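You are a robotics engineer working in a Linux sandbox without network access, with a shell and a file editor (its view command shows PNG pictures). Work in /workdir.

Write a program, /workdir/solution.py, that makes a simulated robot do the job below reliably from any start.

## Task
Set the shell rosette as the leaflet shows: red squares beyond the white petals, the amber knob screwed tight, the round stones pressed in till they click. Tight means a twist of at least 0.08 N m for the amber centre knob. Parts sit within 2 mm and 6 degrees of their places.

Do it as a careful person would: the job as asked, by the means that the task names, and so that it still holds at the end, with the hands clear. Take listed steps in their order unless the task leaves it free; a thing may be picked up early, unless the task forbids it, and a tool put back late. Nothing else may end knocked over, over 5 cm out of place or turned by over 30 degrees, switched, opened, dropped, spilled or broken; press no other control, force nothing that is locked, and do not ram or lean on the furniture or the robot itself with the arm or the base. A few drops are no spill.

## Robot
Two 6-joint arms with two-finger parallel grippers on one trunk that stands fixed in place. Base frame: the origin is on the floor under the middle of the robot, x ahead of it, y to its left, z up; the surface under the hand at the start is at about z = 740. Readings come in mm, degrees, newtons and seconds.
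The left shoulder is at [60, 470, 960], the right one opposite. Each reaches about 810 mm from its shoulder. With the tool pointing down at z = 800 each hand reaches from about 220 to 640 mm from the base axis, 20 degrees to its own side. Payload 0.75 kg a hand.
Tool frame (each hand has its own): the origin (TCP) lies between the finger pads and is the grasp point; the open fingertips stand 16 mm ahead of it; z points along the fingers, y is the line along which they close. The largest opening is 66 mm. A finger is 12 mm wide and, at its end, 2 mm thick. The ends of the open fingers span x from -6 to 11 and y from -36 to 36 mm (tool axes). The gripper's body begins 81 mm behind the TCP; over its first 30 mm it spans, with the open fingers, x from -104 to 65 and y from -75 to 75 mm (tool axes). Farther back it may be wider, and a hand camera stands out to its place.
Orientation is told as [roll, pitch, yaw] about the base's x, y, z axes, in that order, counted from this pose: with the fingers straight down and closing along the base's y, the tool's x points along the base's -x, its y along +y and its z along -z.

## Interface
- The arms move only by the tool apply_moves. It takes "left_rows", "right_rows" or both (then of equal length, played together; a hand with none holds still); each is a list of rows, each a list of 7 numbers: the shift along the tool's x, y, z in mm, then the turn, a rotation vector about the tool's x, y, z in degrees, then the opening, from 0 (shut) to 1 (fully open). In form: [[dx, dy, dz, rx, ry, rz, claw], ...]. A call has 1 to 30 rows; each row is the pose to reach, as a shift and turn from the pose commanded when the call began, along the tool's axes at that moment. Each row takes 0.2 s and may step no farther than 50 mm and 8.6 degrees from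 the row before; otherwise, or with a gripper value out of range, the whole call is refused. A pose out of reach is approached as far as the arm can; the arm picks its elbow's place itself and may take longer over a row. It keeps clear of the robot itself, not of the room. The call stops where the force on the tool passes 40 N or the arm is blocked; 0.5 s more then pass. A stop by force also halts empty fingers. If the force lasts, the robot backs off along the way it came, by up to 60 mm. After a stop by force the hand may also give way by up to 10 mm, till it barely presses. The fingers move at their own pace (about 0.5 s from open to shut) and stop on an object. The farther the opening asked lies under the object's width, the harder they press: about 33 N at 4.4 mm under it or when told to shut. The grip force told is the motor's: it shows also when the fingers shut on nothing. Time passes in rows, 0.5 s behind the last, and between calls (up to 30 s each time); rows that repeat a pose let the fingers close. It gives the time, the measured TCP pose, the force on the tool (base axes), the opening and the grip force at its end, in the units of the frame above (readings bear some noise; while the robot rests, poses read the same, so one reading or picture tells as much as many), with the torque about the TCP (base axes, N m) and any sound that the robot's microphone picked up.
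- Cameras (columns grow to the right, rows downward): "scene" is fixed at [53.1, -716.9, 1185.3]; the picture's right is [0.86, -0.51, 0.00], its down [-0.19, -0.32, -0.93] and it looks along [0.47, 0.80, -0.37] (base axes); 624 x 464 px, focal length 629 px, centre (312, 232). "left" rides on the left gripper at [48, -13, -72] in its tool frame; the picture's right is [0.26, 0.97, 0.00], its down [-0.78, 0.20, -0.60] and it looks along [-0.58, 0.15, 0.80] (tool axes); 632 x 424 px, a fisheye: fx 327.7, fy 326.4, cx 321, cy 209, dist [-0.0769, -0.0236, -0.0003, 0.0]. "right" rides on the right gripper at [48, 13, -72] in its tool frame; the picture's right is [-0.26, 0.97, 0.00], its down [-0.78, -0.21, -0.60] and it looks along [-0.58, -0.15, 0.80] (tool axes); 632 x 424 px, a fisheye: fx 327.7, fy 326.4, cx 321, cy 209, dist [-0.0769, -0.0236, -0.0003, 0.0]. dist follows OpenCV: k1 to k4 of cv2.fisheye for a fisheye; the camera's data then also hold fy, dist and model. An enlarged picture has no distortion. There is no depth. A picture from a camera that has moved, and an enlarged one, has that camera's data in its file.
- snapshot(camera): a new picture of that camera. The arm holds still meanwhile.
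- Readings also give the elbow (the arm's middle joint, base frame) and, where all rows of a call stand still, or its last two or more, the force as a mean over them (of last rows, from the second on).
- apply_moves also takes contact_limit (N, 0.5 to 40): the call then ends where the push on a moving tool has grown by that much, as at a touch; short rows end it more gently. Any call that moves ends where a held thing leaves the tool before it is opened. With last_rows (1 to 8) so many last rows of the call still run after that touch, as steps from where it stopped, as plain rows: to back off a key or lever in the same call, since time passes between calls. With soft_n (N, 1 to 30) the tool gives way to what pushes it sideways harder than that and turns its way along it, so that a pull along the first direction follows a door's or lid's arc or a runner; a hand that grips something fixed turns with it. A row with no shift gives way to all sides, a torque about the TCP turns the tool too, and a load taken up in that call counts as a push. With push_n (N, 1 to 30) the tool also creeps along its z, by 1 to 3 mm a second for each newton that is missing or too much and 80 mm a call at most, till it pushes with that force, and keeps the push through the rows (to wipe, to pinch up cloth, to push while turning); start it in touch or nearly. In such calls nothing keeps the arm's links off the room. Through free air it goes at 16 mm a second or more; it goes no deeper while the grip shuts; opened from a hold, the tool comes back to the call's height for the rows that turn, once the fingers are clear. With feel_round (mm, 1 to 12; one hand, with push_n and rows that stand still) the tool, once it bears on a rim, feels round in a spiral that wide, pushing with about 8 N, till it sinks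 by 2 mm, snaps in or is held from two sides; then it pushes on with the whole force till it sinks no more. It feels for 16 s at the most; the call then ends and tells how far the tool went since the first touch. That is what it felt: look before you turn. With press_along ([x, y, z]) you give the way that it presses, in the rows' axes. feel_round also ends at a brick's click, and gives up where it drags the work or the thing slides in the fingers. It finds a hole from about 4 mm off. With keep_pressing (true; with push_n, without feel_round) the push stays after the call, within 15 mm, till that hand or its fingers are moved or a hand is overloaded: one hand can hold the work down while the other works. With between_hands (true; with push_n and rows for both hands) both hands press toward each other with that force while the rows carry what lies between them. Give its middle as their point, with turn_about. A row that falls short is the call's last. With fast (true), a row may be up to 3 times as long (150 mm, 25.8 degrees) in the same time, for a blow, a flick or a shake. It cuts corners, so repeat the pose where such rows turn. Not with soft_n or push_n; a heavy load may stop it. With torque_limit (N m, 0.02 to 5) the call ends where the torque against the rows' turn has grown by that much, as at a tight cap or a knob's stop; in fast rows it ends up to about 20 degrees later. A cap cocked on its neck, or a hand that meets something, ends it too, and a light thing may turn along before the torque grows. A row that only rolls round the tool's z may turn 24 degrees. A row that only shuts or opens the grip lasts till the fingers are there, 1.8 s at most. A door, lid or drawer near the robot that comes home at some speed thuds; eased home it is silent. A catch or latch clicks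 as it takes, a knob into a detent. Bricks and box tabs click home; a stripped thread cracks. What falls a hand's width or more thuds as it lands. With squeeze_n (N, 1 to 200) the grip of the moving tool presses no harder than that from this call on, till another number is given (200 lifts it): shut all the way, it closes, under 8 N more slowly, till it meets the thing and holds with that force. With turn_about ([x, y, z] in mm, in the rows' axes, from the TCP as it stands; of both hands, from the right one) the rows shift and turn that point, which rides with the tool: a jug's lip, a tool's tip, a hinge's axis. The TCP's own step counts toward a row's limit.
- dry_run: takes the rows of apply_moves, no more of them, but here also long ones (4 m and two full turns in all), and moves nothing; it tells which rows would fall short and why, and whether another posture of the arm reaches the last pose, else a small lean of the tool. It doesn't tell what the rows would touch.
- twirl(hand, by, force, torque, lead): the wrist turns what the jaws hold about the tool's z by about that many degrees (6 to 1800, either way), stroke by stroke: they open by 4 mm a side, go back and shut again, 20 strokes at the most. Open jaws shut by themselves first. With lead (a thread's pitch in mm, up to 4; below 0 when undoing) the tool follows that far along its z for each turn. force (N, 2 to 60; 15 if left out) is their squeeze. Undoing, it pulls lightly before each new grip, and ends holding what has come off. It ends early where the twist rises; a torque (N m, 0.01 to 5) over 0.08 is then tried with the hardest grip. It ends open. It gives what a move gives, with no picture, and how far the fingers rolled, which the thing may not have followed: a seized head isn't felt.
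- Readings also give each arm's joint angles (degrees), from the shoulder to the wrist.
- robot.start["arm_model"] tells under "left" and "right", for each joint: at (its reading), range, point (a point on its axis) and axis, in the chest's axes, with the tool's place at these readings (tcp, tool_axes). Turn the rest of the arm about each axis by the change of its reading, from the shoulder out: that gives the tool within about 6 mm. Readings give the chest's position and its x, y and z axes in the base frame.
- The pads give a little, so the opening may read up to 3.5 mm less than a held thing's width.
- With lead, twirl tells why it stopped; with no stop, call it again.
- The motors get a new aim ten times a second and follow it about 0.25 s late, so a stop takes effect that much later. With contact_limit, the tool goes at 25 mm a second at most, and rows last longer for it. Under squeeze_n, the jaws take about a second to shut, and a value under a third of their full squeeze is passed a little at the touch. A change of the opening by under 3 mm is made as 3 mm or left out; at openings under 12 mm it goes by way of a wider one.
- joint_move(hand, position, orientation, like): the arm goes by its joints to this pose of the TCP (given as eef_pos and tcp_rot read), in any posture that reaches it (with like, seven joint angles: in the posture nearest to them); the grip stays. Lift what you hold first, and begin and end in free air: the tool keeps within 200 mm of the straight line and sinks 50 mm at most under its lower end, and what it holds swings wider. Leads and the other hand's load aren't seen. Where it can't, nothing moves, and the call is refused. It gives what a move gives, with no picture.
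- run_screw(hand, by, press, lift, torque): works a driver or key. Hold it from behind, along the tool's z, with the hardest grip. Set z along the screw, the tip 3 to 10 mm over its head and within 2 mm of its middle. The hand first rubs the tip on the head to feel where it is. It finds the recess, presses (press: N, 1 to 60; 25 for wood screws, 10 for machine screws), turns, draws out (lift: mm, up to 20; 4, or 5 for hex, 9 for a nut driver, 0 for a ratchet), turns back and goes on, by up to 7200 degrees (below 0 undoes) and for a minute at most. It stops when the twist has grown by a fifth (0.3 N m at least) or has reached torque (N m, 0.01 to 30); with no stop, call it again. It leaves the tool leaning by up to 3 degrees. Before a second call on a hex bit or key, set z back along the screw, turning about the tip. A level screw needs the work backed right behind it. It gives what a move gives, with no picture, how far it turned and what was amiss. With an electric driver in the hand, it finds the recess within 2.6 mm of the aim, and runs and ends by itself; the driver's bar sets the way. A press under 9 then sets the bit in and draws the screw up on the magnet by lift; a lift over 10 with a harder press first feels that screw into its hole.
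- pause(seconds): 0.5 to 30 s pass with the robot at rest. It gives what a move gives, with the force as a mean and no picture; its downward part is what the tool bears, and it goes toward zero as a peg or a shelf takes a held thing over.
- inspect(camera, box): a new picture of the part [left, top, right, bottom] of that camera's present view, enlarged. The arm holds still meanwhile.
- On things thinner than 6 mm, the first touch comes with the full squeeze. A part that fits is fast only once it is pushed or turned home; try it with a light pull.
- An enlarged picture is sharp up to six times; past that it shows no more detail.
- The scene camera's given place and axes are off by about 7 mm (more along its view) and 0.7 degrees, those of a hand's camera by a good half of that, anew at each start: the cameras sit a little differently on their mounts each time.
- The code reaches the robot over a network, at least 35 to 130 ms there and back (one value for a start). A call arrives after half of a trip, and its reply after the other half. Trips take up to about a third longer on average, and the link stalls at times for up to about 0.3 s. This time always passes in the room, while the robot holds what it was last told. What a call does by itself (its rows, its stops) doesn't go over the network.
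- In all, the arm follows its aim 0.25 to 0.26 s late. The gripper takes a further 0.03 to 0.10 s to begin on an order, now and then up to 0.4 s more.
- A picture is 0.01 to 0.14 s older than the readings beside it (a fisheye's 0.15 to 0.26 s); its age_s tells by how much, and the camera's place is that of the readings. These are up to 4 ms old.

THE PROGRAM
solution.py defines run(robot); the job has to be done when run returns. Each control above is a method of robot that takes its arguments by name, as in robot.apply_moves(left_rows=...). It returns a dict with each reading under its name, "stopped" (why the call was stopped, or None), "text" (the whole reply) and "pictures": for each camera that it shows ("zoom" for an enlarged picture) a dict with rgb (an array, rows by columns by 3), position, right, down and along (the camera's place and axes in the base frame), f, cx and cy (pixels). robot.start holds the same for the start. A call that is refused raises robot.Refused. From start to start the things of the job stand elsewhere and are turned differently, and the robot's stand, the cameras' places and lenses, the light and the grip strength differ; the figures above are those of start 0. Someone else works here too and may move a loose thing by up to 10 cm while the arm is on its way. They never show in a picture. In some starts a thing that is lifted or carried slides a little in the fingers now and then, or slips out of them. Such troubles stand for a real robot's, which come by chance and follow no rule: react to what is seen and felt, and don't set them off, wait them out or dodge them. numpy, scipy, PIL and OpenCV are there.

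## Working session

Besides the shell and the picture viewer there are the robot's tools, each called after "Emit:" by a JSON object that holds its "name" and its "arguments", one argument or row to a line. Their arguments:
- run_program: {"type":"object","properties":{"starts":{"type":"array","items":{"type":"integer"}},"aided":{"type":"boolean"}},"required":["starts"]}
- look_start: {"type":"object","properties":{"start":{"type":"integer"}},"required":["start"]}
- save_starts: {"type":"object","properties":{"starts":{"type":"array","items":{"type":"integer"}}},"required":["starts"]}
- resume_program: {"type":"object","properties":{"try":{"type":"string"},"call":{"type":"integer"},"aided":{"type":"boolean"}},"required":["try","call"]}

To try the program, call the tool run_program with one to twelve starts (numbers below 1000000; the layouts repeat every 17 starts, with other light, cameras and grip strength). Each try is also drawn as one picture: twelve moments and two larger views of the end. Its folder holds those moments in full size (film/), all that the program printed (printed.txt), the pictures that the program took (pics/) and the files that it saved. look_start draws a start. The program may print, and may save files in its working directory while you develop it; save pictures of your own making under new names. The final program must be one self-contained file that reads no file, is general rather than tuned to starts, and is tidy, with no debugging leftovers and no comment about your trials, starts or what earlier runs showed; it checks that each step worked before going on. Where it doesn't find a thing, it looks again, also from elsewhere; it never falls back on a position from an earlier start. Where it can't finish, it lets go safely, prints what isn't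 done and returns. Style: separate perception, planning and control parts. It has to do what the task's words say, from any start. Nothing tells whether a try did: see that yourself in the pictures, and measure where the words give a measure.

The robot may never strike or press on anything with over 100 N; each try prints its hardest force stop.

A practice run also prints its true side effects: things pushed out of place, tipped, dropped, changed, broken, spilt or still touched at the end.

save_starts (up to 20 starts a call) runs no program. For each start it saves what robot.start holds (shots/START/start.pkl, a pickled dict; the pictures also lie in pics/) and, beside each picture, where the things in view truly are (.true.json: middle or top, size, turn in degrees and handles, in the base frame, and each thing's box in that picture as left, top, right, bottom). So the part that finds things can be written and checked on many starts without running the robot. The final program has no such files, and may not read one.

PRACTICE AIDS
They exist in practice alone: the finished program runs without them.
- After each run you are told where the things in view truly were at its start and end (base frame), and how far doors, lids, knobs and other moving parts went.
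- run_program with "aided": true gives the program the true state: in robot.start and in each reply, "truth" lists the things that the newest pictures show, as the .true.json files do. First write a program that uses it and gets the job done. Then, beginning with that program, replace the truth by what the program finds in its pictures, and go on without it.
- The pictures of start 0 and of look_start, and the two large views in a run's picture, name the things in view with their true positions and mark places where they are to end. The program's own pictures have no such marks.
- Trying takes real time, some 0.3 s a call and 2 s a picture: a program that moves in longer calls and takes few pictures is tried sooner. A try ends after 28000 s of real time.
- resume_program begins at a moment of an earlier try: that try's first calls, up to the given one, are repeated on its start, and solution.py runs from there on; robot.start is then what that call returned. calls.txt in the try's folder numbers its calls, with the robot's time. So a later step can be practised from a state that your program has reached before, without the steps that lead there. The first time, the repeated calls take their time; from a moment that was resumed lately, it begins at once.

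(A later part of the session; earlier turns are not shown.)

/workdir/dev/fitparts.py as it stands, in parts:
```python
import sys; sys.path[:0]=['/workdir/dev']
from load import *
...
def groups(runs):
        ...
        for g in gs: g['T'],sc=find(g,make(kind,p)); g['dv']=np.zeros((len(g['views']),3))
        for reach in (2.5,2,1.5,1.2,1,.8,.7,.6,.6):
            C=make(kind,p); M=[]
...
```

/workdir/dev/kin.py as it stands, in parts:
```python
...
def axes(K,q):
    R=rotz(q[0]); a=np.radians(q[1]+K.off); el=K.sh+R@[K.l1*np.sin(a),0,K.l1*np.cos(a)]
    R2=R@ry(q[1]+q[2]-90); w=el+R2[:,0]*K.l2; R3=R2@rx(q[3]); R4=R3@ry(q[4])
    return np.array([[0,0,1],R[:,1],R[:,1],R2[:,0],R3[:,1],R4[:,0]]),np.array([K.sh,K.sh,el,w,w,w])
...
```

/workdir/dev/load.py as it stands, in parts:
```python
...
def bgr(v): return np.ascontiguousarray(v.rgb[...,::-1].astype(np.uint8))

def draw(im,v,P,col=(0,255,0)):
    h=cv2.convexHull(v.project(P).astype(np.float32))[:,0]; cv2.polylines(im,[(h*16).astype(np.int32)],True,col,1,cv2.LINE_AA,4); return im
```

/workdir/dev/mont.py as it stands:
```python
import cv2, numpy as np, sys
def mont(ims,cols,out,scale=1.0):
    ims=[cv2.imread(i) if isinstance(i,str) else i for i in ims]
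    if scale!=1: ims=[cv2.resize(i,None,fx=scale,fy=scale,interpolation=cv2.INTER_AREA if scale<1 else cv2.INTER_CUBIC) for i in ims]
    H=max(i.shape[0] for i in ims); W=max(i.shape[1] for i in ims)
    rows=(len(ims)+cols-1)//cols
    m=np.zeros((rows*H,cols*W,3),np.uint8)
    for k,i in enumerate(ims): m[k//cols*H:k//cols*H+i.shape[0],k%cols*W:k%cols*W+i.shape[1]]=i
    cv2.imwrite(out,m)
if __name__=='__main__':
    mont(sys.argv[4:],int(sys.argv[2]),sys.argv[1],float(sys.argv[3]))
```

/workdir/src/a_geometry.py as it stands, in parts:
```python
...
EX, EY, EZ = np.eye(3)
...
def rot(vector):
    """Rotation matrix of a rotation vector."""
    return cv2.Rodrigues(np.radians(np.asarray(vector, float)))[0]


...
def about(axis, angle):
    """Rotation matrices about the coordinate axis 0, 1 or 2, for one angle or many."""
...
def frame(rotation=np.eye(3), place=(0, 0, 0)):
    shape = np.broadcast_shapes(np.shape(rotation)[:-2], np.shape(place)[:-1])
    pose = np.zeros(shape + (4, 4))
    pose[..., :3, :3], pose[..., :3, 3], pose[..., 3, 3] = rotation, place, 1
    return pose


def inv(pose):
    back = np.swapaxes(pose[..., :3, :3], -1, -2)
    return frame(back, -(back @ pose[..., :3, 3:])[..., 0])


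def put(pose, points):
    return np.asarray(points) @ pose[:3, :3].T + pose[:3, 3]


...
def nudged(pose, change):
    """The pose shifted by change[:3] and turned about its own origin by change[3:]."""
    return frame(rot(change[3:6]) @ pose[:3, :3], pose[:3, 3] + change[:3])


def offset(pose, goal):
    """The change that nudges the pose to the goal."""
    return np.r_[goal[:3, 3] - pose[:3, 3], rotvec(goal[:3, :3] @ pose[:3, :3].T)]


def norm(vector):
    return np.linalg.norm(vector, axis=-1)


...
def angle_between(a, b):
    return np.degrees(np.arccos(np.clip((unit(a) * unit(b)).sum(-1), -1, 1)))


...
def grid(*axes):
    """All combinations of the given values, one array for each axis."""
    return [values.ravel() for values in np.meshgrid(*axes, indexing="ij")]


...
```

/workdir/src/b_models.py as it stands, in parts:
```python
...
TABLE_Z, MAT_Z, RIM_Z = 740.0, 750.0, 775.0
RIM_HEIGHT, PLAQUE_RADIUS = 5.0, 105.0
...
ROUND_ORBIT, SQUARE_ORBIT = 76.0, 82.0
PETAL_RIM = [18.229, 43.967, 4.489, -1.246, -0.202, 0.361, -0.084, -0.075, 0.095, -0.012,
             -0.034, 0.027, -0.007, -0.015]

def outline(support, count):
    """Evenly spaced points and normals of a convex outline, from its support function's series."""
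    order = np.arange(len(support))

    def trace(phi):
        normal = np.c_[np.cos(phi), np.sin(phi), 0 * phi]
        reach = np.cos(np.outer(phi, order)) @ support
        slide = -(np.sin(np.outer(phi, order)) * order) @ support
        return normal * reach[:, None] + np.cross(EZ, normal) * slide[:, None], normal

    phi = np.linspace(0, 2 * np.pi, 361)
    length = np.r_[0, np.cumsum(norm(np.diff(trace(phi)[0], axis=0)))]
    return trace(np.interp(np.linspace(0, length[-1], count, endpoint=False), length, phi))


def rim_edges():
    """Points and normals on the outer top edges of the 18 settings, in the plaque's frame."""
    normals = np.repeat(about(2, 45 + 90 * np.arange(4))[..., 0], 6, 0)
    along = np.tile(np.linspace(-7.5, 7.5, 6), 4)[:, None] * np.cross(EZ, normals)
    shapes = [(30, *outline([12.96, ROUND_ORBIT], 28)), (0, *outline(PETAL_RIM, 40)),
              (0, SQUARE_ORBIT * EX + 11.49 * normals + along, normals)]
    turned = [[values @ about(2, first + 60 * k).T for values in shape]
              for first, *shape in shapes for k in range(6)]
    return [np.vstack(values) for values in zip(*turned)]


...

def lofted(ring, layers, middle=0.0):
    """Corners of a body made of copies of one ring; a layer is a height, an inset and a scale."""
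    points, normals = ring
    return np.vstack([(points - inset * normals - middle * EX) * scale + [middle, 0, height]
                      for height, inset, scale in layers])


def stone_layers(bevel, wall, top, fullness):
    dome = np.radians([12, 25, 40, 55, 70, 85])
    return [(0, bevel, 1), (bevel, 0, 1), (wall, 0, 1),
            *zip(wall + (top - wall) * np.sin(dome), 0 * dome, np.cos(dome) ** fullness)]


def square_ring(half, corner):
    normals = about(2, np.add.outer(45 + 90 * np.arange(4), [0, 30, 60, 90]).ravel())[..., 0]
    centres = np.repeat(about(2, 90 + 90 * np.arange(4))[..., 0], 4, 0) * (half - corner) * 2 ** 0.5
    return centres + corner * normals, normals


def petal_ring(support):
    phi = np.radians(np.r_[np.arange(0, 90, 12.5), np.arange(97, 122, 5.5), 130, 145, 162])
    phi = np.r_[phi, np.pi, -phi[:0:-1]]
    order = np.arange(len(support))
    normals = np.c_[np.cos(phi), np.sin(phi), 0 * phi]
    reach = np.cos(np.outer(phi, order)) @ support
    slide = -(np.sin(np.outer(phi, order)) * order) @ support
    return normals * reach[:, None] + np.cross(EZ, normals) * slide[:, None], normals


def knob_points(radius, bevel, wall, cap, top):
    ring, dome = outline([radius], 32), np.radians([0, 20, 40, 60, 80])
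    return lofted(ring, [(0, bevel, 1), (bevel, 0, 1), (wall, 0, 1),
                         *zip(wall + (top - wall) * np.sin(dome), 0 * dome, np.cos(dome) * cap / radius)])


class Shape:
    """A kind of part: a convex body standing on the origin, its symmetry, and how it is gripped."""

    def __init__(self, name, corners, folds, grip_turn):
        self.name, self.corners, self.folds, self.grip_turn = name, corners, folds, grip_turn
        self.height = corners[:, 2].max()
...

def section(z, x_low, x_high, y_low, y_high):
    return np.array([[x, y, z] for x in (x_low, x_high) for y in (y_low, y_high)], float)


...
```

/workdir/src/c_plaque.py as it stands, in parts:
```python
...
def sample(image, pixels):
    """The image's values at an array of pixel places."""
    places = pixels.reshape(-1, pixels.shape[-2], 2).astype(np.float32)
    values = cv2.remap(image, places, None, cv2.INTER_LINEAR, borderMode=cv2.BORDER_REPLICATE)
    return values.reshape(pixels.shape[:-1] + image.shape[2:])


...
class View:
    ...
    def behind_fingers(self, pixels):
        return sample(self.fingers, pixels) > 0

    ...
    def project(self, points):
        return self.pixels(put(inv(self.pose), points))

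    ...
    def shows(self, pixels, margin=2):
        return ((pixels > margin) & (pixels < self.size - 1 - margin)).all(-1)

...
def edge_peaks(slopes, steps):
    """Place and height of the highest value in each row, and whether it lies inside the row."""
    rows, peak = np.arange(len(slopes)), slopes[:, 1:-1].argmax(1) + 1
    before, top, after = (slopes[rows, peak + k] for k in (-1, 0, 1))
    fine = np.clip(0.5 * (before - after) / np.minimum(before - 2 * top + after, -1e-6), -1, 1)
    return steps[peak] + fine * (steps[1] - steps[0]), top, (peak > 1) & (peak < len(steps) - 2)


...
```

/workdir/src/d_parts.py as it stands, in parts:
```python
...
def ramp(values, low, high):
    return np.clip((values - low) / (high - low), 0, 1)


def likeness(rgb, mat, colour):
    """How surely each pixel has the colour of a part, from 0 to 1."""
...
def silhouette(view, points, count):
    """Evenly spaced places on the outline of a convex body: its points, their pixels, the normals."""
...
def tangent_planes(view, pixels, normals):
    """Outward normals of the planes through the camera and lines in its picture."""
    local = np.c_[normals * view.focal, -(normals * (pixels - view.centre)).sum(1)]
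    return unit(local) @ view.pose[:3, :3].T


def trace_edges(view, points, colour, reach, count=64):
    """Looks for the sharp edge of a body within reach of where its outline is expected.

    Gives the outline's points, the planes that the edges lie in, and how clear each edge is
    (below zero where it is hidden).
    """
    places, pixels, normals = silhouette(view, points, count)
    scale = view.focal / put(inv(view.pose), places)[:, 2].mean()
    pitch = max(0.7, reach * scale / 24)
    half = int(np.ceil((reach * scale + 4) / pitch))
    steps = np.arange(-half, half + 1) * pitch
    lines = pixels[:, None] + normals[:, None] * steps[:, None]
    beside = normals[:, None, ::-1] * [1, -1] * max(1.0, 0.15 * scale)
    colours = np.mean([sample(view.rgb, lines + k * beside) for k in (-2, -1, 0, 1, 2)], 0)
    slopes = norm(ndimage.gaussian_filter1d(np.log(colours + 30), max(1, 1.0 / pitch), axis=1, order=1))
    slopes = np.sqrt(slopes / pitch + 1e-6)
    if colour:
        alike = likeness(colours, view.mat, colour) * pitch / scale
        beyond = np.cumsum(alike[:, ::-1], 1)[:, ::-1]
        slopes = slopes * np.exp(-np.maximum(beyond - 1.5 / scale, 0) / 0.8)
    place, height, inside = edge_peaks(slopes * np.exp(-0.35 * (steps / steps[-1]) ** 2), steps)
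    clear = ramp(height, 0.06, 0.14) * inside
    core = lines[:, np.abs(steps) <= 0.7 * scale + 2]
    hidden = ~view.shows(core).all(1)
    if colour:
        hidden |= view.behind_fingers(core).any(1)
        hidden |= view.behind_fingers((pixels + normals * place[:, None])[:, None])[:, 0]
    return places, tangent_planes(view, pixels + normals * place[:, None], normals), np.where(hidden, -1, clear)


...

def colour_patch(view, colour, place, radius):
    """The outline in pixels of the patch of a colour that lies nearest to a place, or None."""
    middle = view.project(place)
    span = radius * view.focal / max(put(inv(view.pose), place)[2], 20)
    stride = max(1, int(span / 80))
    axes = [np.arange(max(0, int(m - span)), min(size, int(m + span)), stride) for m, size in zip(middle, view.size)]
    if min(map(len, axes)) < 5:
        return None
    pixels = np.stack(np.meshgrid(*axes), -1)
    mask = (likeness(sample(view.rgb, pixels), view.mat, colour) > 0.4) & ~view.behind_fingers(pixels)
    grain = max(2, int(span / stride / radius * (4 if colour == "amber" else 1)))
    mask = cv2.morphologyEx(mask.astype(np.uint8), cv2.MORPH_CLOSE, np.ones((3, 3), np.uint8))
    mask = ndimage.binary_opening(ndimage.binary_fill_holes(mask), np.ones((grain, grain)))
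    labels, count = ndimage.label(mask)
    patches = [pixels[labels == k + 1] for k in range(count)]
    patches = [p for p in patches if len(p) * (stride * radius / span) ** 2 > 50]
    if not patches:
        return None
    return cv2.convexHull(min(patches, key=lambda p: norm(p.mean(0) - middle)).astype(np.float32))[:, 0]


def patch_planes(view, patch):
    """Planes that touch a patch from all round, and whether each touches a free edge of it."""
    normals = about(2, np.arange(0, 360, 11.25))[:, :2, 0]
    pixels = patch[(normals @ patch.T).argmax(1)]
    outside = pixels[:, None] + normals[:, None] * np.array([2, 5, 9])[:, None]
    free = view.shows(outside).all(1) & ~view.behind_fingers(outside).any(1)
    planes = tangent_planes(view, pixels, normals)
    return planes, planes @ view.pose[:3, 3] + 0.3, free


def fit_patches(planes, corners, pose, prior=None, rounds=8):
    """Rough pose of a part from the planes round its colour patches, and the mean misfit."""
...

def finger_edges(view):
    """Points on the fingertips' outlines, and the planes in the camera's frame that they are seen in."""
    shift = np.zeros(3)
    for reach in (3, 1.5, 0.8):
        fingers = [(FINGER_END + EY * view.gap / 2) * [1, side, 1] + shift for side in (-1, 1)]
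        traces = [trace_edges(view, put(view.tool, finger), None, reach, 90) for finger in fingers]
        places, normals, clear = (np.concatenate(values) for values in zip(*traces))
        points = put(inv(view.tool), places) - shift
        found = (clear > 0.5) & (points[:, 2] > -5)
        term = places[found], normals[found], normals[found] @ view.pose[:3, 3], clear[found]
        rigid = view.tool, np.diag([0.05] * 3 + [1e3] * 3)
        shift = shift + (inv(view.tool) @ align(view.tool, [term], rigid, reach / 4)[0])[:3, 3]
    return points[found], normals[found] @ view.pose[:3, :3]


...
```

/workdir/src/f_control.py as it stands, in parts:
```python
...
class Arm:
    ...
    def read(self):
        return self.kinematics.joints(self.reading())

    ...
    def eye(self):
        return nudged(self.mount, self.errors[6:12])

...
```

View /workdir/tmp/a.png

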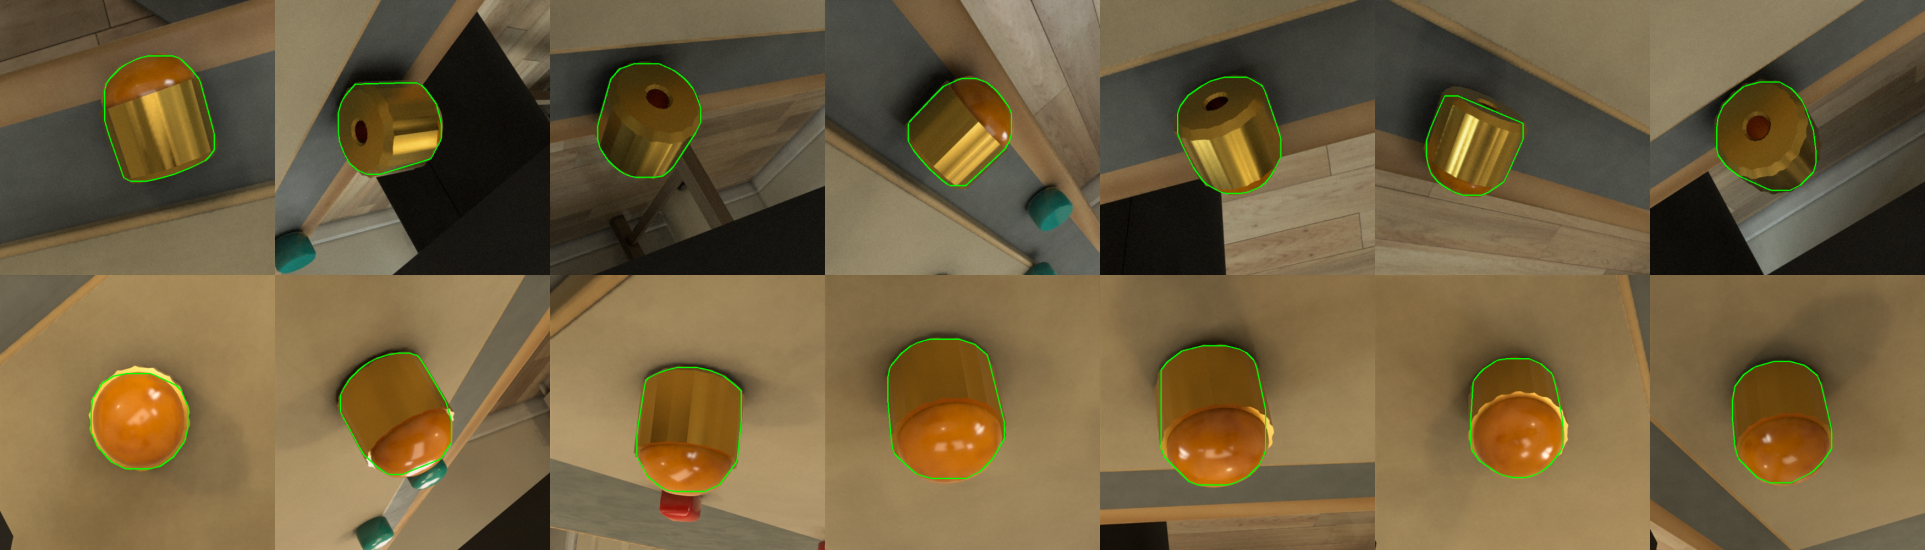

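```bash
cd /workdir; python3 - <<'E'
import sys; sys.path[:0]=['/workdir/dev']
from fitparts import *
G=[g for g in groups(['010_start0','010_start5']) if g['colour']=='amber']; G[0]['tilt']=90
p=np.array([13,1,20,12,29.])
for g in G:
    pl=[patch_planes(v,q) for v in g['views'] if (q:=colour_patch(v,g['colour'],g['p'],35)) is not None]; g['pl']=[np.concatenate(a) for a in zip(*pl)]
    C=knob_points(*p); R=[]
    for yaw in range(0,360,45):
        T=frame(about(2,yaw)@about(0,g.get('tilt',0))); T[:3,3]=g['p']-put(T,C).mean(0); R.append(fit_patches(g['pl'],C,T))
    g['T'],m=min(R,key=lambda r:r[1]); print(m,g['T'][:3,3],g['T'][:3,2])
def f(x):
    C=knob_points(*x[:5]); return np.concatenate([(g['pl'][0]@put(nudged(g['T'],x[5+6*a:11+6*a]),C).T).max(1)-g['pl'][1] for a,g in enumerate(G)]+[0.01*x[5:]])
r=optimize.least_squares(f,np.r_[p,np.zeros(12)],loss='cauchy',f_scale=.5); print(r.x,np.median(abs(r.fun)))
ims=[]
for a,g in enumerate(G):
    T=nudged(g['T'],r.x[5+6*a:11+6*a]); W=put(T,knob_points(*r.x[:5])); print(T[:3,3],T[:3,2],W[:,2].min())
    for v in g['views']:
        im=draw(bgr(v),v,W); c=np.clip(v.project(W.mean(0)).astype(int),200,432); ims.append(im[c[1]-200:c[1]+200,c[0]-200:c[0]+200])
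mont(ims,7,'/workdir/tmp/a.png',0.7)
E
```

```text
0.18229931638788352 [ 266.88 -156.06  753.03] [-1.   -0.05  0.05]
0.3261400168267268 [315.92 -74.51 750.08] [-0.    0.03  1.  ]
[13.64  1.66 20.52 12.69 29.11  0.27 -0.    0.28  4.64 -2.14 -0.22 -0.12  0.2  -0.42  0.9   0.51  3.18] 0.2360711655663863
[ 267.15 -156.06  753.31] [-1.   -0.05  0.01] 739.6937585107227
[315.8  -74.31 749.67] [0.01 0.01 1.  ] 749.5186658056484
```

View /workdir/tmp/a.png

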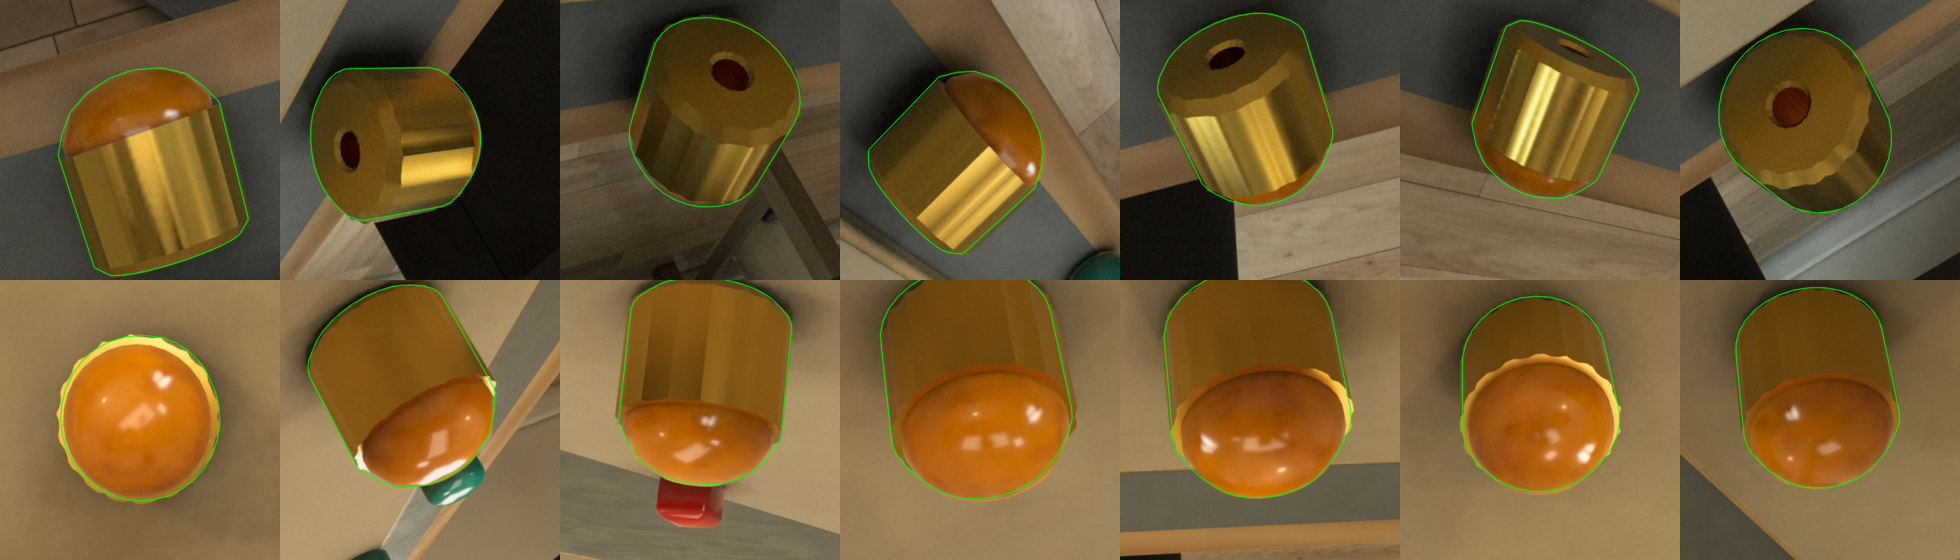

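```bash
cd /workdir; sed -i 's/^P0=.*/P0=dict(round=[10.5,1.3,11,15,.7],square=[9,1.3,11,15,.7,2],petal=[2.5,1.3,11,15,.7,-.9,0,0,0,0],knob=[13.8,1.5,20.3,12.5,29.3])/; s/for reach in (2.5,2,1.5,1.2,1,.8,.7,.6,.6):/for reach in (1.5,1.2,1,.8,.7,.6,.6):/' dev/fitparts.py; time python3 dev/fitparts.py 010_start0 010_start5
```

```text
round [10.46  1.49 11.01 15.37  0.63] med 0.039 size [20.92 20.92 15.35] [-10.46 -10.46   0.  ]
    010_start0 teal [250.15 -56.39 754.93] zmin 739.56 tilt 179.6 reach 501.0 dv [0.66 0.46 0.7  0.2  0.33]
    010_start0 teal [322.51 237.25 749.27] zmin 749.22 tilt 0.3 reach 405.0 dv [0.31 0.74 0.39 0.45 0.55]
    010_start5 teal [261.28  23.44 740.36] zmin 740.25 tilt 0.7 reach 572.0 dv [0.33 1.35 0.55 0.14 0.29]
    010_start5 teal [261.55 297.33 739.51] zmin 739.42 tilt 0.6 reach 334.0 dv [1.81 0.57 0.63 0.45 0.23]
square [ 8.94  1.73 11.37 15.75  0.73  2.05] med 0.034 size [23.45 23.45 15.73] [-11.72 -11.72   0.  ]
    010_start0 red [ 384.81 -264.5   748.81] zmin 748.77 tilt 0.3 reach 436.0 dv [0.6  0.24 0.51 0.17 0.38]
    010_start0 blue [390.86 -95.71 749.35] zmin 749.33 tilt 0.1 reach 541.0 dv [1.04 0.34 0.19 0.42 0.1 ]
    010_start5 red [ 394.14 -172.28  748.53] zmin 748.46 tilt 0.5 reach 494.0 dv [0.1  0.3  1.35 0.66 0.14]
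    010_start5 blue [435.83 -76.21 748.98] zmin 748.95 tilt 0.2 reach 581.0 dv [0.9  0.54 0.34 0.68 0.14]
petal [ 2.53  1.79 11.56 15.82  0.66 -1.08 -0.04  0.01  0.   -0.01] med 0.049 size [39.83 22.47 15.8 ] [-20.87 -11.24   0.  ]
    010_start0 white [357.8  279.91 752.65] zmin 745.64 tilt 25.9 reach 405.0 dv [1.46 3.91 1.88 0.16 0.66]
    010_start0 pink [373.46 184.02 748.85] zmin 748.79 tilt 0.2 reach 470.0 dv [1.47 0.29 0.49 0.17 0.63]
    010_start5 white [356.37 388.74 749.33] zmin 749.31 tilt 0.1 reach 367.0 dv [1.25 0.31 0.3  0.7  0.56]
    010_start5 pink [356.09 316.06 749.38] zmin 749.36 tilt 0.1 reach 391.0 dv [1.28 0.27 0.72 0.23 1.3 ]
knob [13.92  1.99 19.26 12.71 29.18] med 0.077 size [27.84 27.84 29.03] [-13.92 -13.92   0.  ]
    010_start0 amber [ 267.44 -155.81  753.87] zmin 739.95 tilt 90.0 reach 416.0 dv [0.23 0.87 0.73 0.55 0.65 0.55 1.22]
    010_start5 amber [315.9  -74.12 750.17] zmin 750.09 tilt 0.4 reach 510.0 dv [0.83 0.62 1.23 0.38 0.26 0.37 0.1 ]
real	0m14.607s
user	0m25.423s
sys	0m0.425s
```

View /workdir/tmp/a.png

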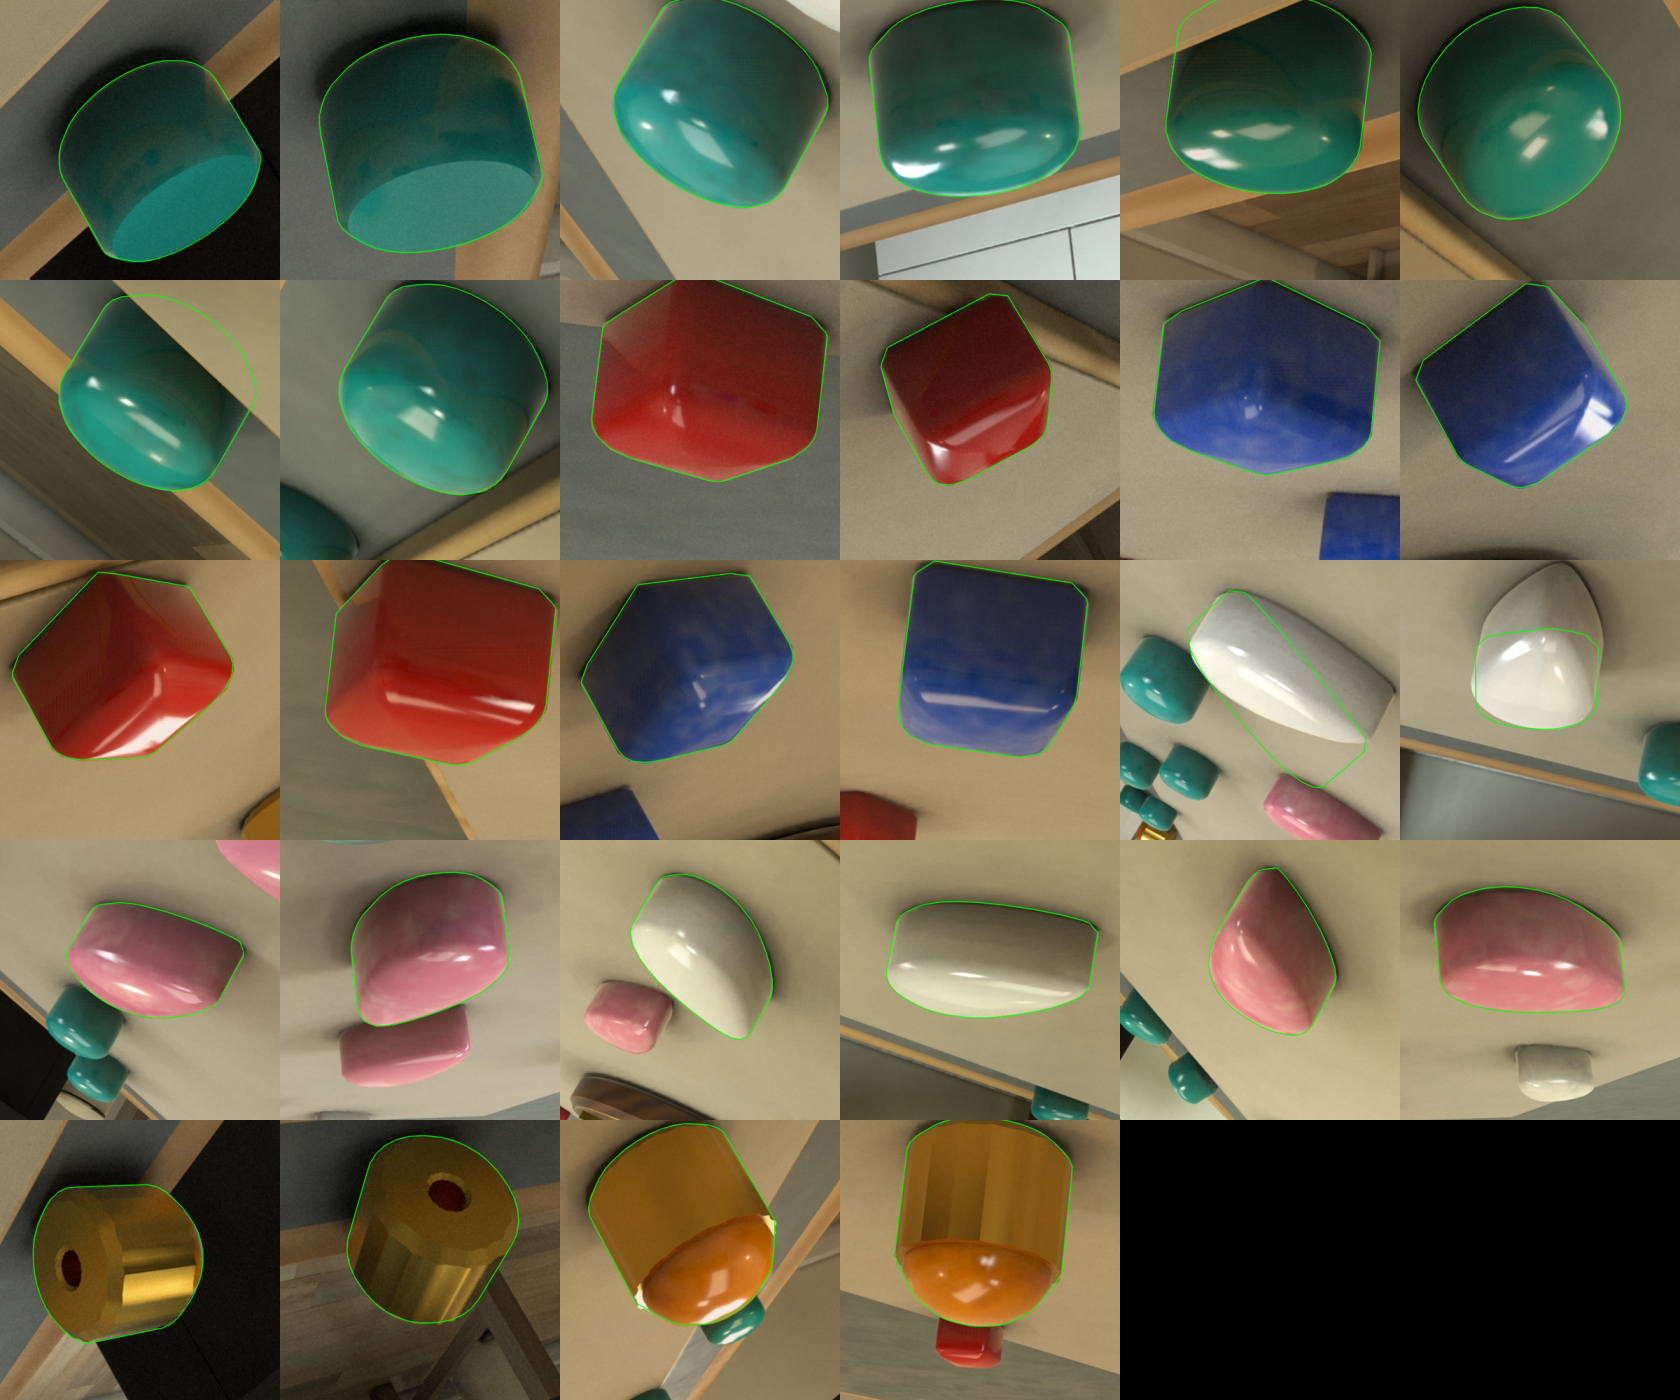

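```bash
cd /workdir; python3 - <<'E'
s=open('src/b_models.py').read()
a=s.index('def lofted'); b=s.index('def section')
new='''def lofted(ring, layers, middle=0.0):
    """Corners of a body made of copies of one ring; a layer is a height, an inset and a scale."""
    points, normals = ring
    return np.vstack([(points - inset * normals - middle * EX) * scale + [middle, 0, height]
                      for height, inset, scale in layers])


def domed(bevel, wall, top, fullness, cap=1.0):
    """Layers of a bevelled wall with a dome on it."""
    dome = np.radians([8, 22, 38, 54, 70, 85])
    return [(0, bevel, 1), (bevel, 0, 1), (wall, 0, 1),
            *zip(wall + (top - wall) * np.sin(dome), 0 * dome, cap * np.cos(dome) ** fullness)]


def square_ring(half, corner):
    normals = about(2, np.add.outer(90 * np.arange(4), [0, 30, 60, 90]).ravel())[..., 0]
    centres = np.repeat(about(2, 45 + 90 * np.arange(4))[..., 0], 4, 0) * (half - corner) * 2 ** 0.5
    return centres + corner * normals, normals


def petal_ring():
    phi = np.r_[np.arange(0, 90, 12.5), np.arange(97, 122, 5.5), 130, 145, 162]
    return supported(np.r_[PETAL_RIM[0] - 2.55, 0, PETAL_RIM[2:]], np.radians(np.r_[phi, 180, -phi[:0:-1]]))


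class Shape:
    """A kind of part: a convex body standing on the origin, its symmetry and the ways it can rest."""

    def __init__(self, name, corners, folds, waist, flanks):
        self.name, self.corners, self.folds, self.waist = name, corners, folds, np.array(waist, float)
        self.height = corners[:, 2].max()
        self.middle = np.array([0, 0, 0.45 * self.height])
        self.radius = norm(corners - self.middle).max()
        turn, slope = grid(np.arange(0, 360, 15), [-30, 0, 30, 60])
        self.normals = np.vstack([(about(2, turn) @ about(1, -slope))[..., 0], EZ, -EZ])
        self.levels = (self.normals @ corners.T).max(1)
        self.twins = frame(about(2, np.arange(folds) * 360 / folds))
        self.rests = np.array([self.resting(axes) for axes in
                               [np.eye(3), about(1, 180), *about(1, 90) @ about(2, -np.array(flanks))]])

    def resting(self, axes):
        """The pose with these axes that touches the level of the origin, with its middle above it."""
        return frame(axes, np.r_[-(axes @ self.middle)[:2], -(self.corners @ axes[2]).min()])

    def distance(self, points):
        """About how far points in the part's frame lie outside it."""
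        return (points @ self.normals.T - self.levels).max(-1)


STONE = domed(1.2, 10.7, 15, 0.7)
PETAL = Shape("petal", lofted(petal_ring(), STONE, -1), 1, [4.5, 0, 6.5], [-103, 103])
ROUND = Shape("round stone", lofted(outline([10.47], 32), STONE), 24, [0, 0, 6.5], [0])
SQUARE = Shape("square", lofted(square_ring(8.95, 2), STONE), 4, [0, 0, 6.5], [0])
KNOB = Shape("knob", lofted(outline([13.92], 32), domed(1.8, 19.3, 29.2, 1, 0.915)), 24, [0, 0, 11], [0])
SHAPES = {"amber": KNOB, "white": PETAL, "pink": PETAL, "teal": ROUND, "red": SQUARE, "blue": SQUARE}


def seats(colour):
    """Poses in the plaque's frame that the parts of one colour are to end in."""
    shape = SHAPES[colour]
    orbit = {PETAL: PETAL_RIM[1], ROUND: ROUND_ORBIT, SQUARE: SQUARE_ORBIT, KNOB: 0}[shape]
    turns = {"amber": [0], "white": [0, 120, 240], "pink": [60, 180, 300], "teal": range(30, 360, 60),
             "red": [0, 120, 240], "blue": [60, 180, 300]}[colour]
    return frame(about(2, np.array(turns))) @ frame(about(2, 45 * (shape is SQUARE)), [orbit, 0, -RIM_HEIGHT])


'''
s=s[:a]+new+s[b:]
a=s.index('def outline'); b=s.index('def rim_edges')
s=s[:a]+'''def supported(support, phi):
    """Points and normals of a convex outline in given directions, from its support function's series."""
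    order = np.arange(len(support))
    normals = np.c_[np.cos(phi), np.sin(phi), 0 * phi]
    reach = np.cos(np.outer(phi, order)) @ support
    slide = -(np.sin(np.outer(phi, order)) * order) @ support
    return normals * reach[:, None] + np.cross(EZ, normals) * slide[:, None], normals


def outline(support, count):
    """The same at evenly spaced places."""
    phi = np.linspace(0, 2 * np.pi, 361)
    length = np.r_[0, np.cumsum(norm(np.diff(supported(support, phi)[0], axis=0)))]
    return supported(support, np.interp(np.linspace(0, length[-1], count, endpoint=False), length, phi))


'''+s[b:]
open('src/b_models.py','w').write(s)
E
python3 - <<'E'
import sys; sys.path[:0]=['/workdir/dev']
from load import *
P,N=supported(np.r_[PETAL_RIM[0] - 2.55, 0, PETAL_RIM[2:]],np.radians(np.arange(0,360,1.)))
m=cv2.moments(P[:,:2].astype(np.float32)); c=np.array([m['m10'],m['m01'],0])/m['m00']; print(c,np.ptp(P,axis=0),P.min(0),P[90])
h=((P-c)*N).sum(1); print(np.argmin(h[:180]),h[85:125:3])
for S in (PETAL,ROUND,SQUARE,KNOB): print(S.name,S.radius,S.rests[:,:3,3], S.rests[-1][:3,:3])
E
```

```text
[1.13 0.   0.  ] [39.87 22.39  0.  ] [-20.9  -11.19   0.  ] [ 5.47 11.19  0.  ]
103 [11.61 11.35 11.12 10.92 10.75 10.64 10.6  10.65 10.83 11.14 11.58 12.14 12.8  13.52]
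petal 21.618594728625386 [[-0.   -0.   -0.  ]
 [-0.   -0.   14.98]
 [-6.74 -0.   10.34]
 [-6.74 -0.   10.34]] [[-0.    0.    1.  ]
 [-0.97 -0.22  0.  ]
 [ 0.22 -0.97  0.  ]]
round stone 11.846591156976318 [[-0.   -0.   -0.  ]
 [-0.   -0.   14.98]
 [-6.74 -0.   10.47]] [[ 0.  0.  1.]
 [ 0.  1.  0.]
 [-1.  0.  0.]]
square 13.01158438722037 [[-0.   -0.   -0.  ]
 [-0.   -0.   14.98]
 [-6.74 -0.    8.95]] [[ 0.  0.  1.]
 [ 0.  1.  0.]
 [-1.  0.  0.]]
knob 17.943739910333523 [[ -0.    -0.    -0.  ]
 [ -0.    -0.    29.16]
 [-13.12  -0.    13.92]] [[ 0.  0.  1.]
 [ 0.  1.  0.]
 [-1.  0.  0.]]
```

```bash
cd /workdir; python3 - <<'E'
s=open('src/d_parts.py').read()
a=s.index('def trace_edges'); b=s.index('def colour_patch')
s=s[:a]+'''def trace_edges(view, points, colour, reach, count=64, floor=0):
    """Looks for the sharp edge of a body within reach of where its outline is expected.

    Gives the outline's points, the planes that the edges lie in, and how clear each edge is
    (below zero where it is hidden, or lower than the floor).
    """
    places, pixels, normals = silhouette(view, points, count)
    scale = view.focal / max(put(inv(view.pose), places)[:, 2].mean(), 30)
    pitch = max(0.7, reach * scale / 24)
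    half = int(np.ceil((reach * scale + 4) / pitch))
    steps = np.arange(-half, half + 1) * pitch
    lines = pixels[:, None] + normals[:, None] * steps[:, None]
    beside = normals[:, None, ::-1] * [1, -1] * max(1.0, 0.15 * scale)
    colours = np.mean([sample(view.rgb, lines + k * beside) for k in (-2, -1, 0, 1, 2)], 0)
    slopes = norm(ndimage.gaussian_filter1d(np.log(colours + 30), max(1, 1.0 / pitch), axis=1, order=1))
    slopes = np.sqrt(slopes / pitch + 1e-6)
    if colour:
        alike = likeness(colours, view.mat, colour) * pitch / scale
        beyond = np.cumsum(alike[:, ::-1], 1)[:, ::-1]
        slopes = slopes * np.exp(-np.maximum(beyond - 1.5 / scale, 0) / 0.8)
    place, height, inside = edge_peaks(slopes * np.exp(-0.35 * (steps / steps[-1]) ** 2), steps)
    clear = ramp(height, 0.06, 0.14) * inside
    core = lines[:, np.abs(steps) <= 0.7 * scale + 2]
    hidden = ~view.shows(core).all(1) | (places[:, 2] < floor)
    if colour:
        hidden |= view.behind_fingers(core).any(1)
        hidden |= view.behind_fingers((pixels + normals * place[:, None])[:, None])[:, 0]
    return places, tangent_planes(view, pixels + normals * place[:, None], normals), np.where(hidden, -1, clear)


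def align(poses, terms, prior, softness):
    """One robust step that brings a body's points onto their planes; gives its poses and the misses.

    Each picture has a term and a pose. As a camera's place is never quite right, the further poses
    may shift a little against the first one. The prior is a pose and a stiffness about it.
    """
    points, normals, levels, weights = (np.concatenate(values) for values in zip(*terms))
    owners = np.repeat(np.arange(len(terms)), [len(term[0]) for term in terms])
    misses = (points * normals).sum(1) - levels
    slopes = np.hstack([normals, np.radians(np.cross(points - poses[owners, :3, 3], normals)),
                        *(normals * (owners == k)[:, None] for k in range(1, len(terms)))])
    slips = (poses[1:, :3, 3] - poses[0, :3, 3]).ravel()
    stiffness = np.diag(np.r_[[1e-3] * 3, [2e-4] * 3, [0.3] * len(slips)])
    stiffness[:6, :6] += prior[1]
    pull, change = np.r_[prior[1] @ offset(poses[0], prior[0]), -0.3 * slips], np.zeros(len(stiffness))
    for _ in range(4):
        trust = np.maximum(weights, 0) / (1 + ((misses + slopes @ change) / softness) ** 2)
        change = np.linalg.solve(slopes.T * trust @ slopes + stiffness, pull - slopes.T @ (trust * misses))
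    change /= max(1, np.abs(change).max() / 25)
    places = poses[:, :3, 3] + change[:3] + np.r_[0, 0, 0, change[6:]].reshape(-1, 3)
    return frame(rot(change[3:6]) @ poses[:, :3, :3], places), misses + slopes @ change


def fit_edges(views, corners, colour, pose, prior, reaches=(2.5, 1.6, 1.0, 0.7, 0.7), floor=0):
    """Refines a part's pose on its edges; also gives the share of its outline that agrees."""
    poses = np.array([pose] * len(views))
    for reach in reaches:
        terms = []
        for view, pose in zip(views, poses):
            places, normals, clear = trace_edges(view, put(pose, corners), colour, reach, floor=floor)
            terms.append((places, normals, normals @ view.pose[:3, 3], clear))
        poses, misses = align(poses, terms, prior, reach / 4)
    clear = np.concatenate([term[3] for term in terms])
    agreeing = (np.maximum(clear, 0) * np.exp(-(misses / 0.2) ** 2)).sum()
    return poses[0], agreeing / max((clear >= 0).sum(), 24 * len(views))


'''+s[b:]
a=s.index('def patch_planes'); b=s.index('def finger_edges')
s=s[:a]+'''def patch_planes(views, colour, place, radius):
    """Planes that touch a part's colour patches from all round, and how far the part must reach each."""
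    normals, found = about(2, np.arange(0, 360, 11.25))[:, :2, 0], []
    for view in views:
        patch = colour_patch(view, colour, place, radius)
        if patch is None:
            return None
        pixels = patch[(normals @ patch.T).argmax(1)]
        outside = pixels[:, None] + normals[:, None] * np.array([2, 5, 9])[:, None]
        free = view.shows(outside).all(1) & ~view.behind_fingers(outside).any(1)
        planes = tangent_planes(view, pixels, normals)
        found.append((planes, planes @ view.pose[:3, 3] + 0.3, free * (0.15 if colour == "white" else 0.5)))
    return [np.concatenate(values) for values in zip(*found)]


def fit_patches(planes, corners, pose, prior, rounds=7):
    """Rough pose of a part from the planes round its colour patches, and the mean misfit."""
    normals, levels, snug = planes
    for _ in range(rounds):
        placed = put(pose, corners)
        points = placed[(normals @ placed.T).argmax(1)]
        weights = np.where((points * normals).sum(1) < levels, 1, snug)
        (pose,), misses = align(pose[None], [(points, normals, levels, weights)], prior, 1.5)
    return pose, np.mean(weights * np.log1p(misses ** 2))


def best_fits(views, planes, shape, colour, starts, stiffness, count):
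    """Edge fits from those of the starting poses that go best with the colour patches."""
    rough = [(*fit_patches(planes, shape.corners, start, (start, stiffness)), start) for start in starts]
    tried, fits = [], []
    for pose, _, start in sorted(rough, key=lambda fit: fit[1]):
        if len(tried) < count and all(shape.apart(pose, other) > 1.5 for other in tried):
            tried.append(pose)
            fits.append(fit_edges(views, shape.corners, colour, pose, (start, stiffness), (4, 2.5, 1.6, 1, 0.7, 0.7)))
    return fits


def locate_part(views, colour, place, levels):
    """The pose of a loose part near a place, and the share of its outline that agrees.

    It may rest in any of its ways on one of the given levels, or lean on something.
    """
    shape, fits, starts = SHAPES[colour], [], []
    planes = patch_planes(views, colour, place, 35)
    if planes is None:
        return None, 0
    for level, (way, rest) in itertools.product(levels, enumerate(shape.rests)):
        turns = np.arange(0, 360 / shape.folds if way < 2 else 360, 30 if shape is SQUARE and way < 2 else 45)
        starts += [frame(about(2, turns), np.r_[place[:2], level]) @ rest]
        fits += best_fits(views, planes, shape, colour, starts[-1], np.diag([0, 0, 2, 9, 9, 0]), 3)
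    pose, share = max(fits, key=lambda fit: fit[1])
    loose = np.diag([0.003] * 3 + [1e-4] * 3)
    leaning = [fit_edges(views, shape.corners, colour, pose, (pose, loose))]
    if share < 0.75:
        leaning += best_fits(views, planes, shape, colour, np.vstack(starts[:len(shape.rests)]), loose, 8)
    other, better = max(leaning, key=lambda fit: fit[1])
    return (other, better) if better > share + 0.12 else (pose, share)


'''+s[b:]
s=s.replace('''        shift = shift + (inv(view.tool) @ align(view.tool, [term], rigid, reach / 4)[0])[:3, 3]''','''        shift = shift + (inv(view.tool) @ align(view.tool[None], [term], rigid, reach / 4)[0])[0, :3, 3]''')
open('src/d_parts.py','w').write(s)
s=open('src/b_models.py').read()
s=s.replace('''        return (points @ self.normals.T - self.levels).max(-1)
''','''        return (points @ self.normals.T - self.levels).max(-1)

    def apart(self, pose, other):
        """How far the part's surface lies apart in two poses."""
        return self.distance(put(inv(pose) @ other, self.corners)).max()
''')
open('src/b_models.py','w').write(s)
E
cat > dev/tloc.py <<'E'
import sys,time; sys.path[:0]=['/workdir/dev']
from load import *
from fitparts import groups
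G=groups(sys.argv[1:]); ims=[]
for g in G:
    V=g['views']; out=[]; t=time.time()
    for vs in [[v] for v in V[:4]]+[[V[1],V[0]],[V[2],V[1]]]:
        T,s=locate_part(vs,g['colour'],g['p'],[MAT_Z,TABLE_Z])
        if T is None: out.append('none'); continue
        S=SHAPES[g['colour']]; c=put(T,S.middle); W=put(T,S.corners)
        out.append(f"{angle_between(T[:3,2],EZ):3.0f} z{W[:,2].min()-750:5.1f} s{s:.2f}")
    print(g['run'][4:],g['colour'][:4],' | '.join(out),round(time.time()-t))
    v=vs[0]; im=draw(bgr(v),v,W); c=np.clip(v.project(W.mean(0)).astype(int),200,432); ims.append(im[c[1]-200:c[1]+200,c[0]-200:c[0]+200])
mont(ims,9,'/workdir/tmp/a.png',0.5)
E
python3 dev/tloc.py 010_start0 010_start5
```

```text
start0 ambe  90 z-10.1 s0.73 |  90 z -9.9 s0.79 |  92 z-11.1 s0.73 |  90 z-10.0 s0.64 |  90 z-10.0 s0.74 |  90 z-10.4 s0.69 1
start0 red 177 z -3.5 s0.97 |   0 z -0.1 s0.80 |   0 z -0.0 s0.65 |   0 z -0.1 s0.73 |   0 z -0.4 s0.75 |   0 z -0.2 s0.71 1
start0 blue   0 z  0.1 s0.96 |   0 z -0.0 s0.76 |   0 z  0.1 s0.65 |   0 z  0.0 s0.87 |   0 z -0.1 s0.84 |   0 z -0.0 s0.68 1
start0 teal 180 z-10.0 s0.95 | 180 z-10.0 s0.89 | 180 z -9.9 s0.86 | 180 z-10.1 s0.85 | 180 z-10.1 s0.90 | 180 z -9.9 s0.85 1
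start0 teal   0 z -0.0 s0.91 |   3 z -1.4 s0.85 |   3 z -1.3 s0.91 |   0 z  0.0 s0.79 |   0 z -0.5 s0.84 |   0 z -0.4 s0.75 1
start0 whit   1 z  1.0 s0.96 |   0 z  0.1 s0.70 |   0 z  0.1 s0.92 |  90 z-10.0 s0.33 |   0 z -0.3 s0.72 |   0 z -0.1 s0.72 3
start0 pink   1 z  1.0 s0.96 |   0 z  0.3 s0.69 |   0 z  0.1 s0.76 |   2 z  0.2 s0.79 |   0 z -0.1 s0.67 |   0 z -0.2 s0.59 3
start5 ambe   0 z -0.0 s0.59 |   0 z -0.1 s0.65 |   0 z  0.1 s0.84 |   0 z -0.0 s0.66 |   0 z -0.0 s0.60 |   0 z  0.0 s0.74 1
start5 red   2 z -1.8 s0.97 |   0 z -0.2 s0.61 |   0 z  0.0 s0.82 |   0 z -0.2 s0.71 |   0 z -0.6 s0.73 |   0 z -0.3 s0.68 1
start5 blue   0 z  0.0 s0.93 |   0 z -0.1 s0.69 |   3 z -1.2 s0.90 |   0 z  0.1 s0.88 |   0 z -0.4 s0.84 |   0 z -0.3 s0.74 1
start5 teal   0 z -9.9 s0.83 |   0 z-10.1 s0.64 |   0 z -9.9 s0.75 |   0 z -9.9 s0.88 |   0 z-10.1 s0.74 |   0 z -9.9 s0.70 1
start5 teal   0 z -8.7 s0.99 |   0 z-10.0 s0.61 |   0 z-10.0 s0.78 |   0 z -9.8 s0.82 |   0 z -9.9 s0.77 |   0 z-10.1 s0.68 1
start5 whit 175 z -0.9 s0.96 |   0 z  0.2 s0.74 | 178 z -0.3 s0.74 |   1 z  0.6 s0.85 |   0 z  0.1 s0.79 |   2 z  0.1 s0.74 3
start5 pink 178 z -1.2 s0.96 |   0 z  0.2 s0.74 |   0 z  0.2 s0.77 |   0 z  0.2 s0.64 |   0 z  0.2 s0.80 |   0 z -0.1 s0.65 2
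```

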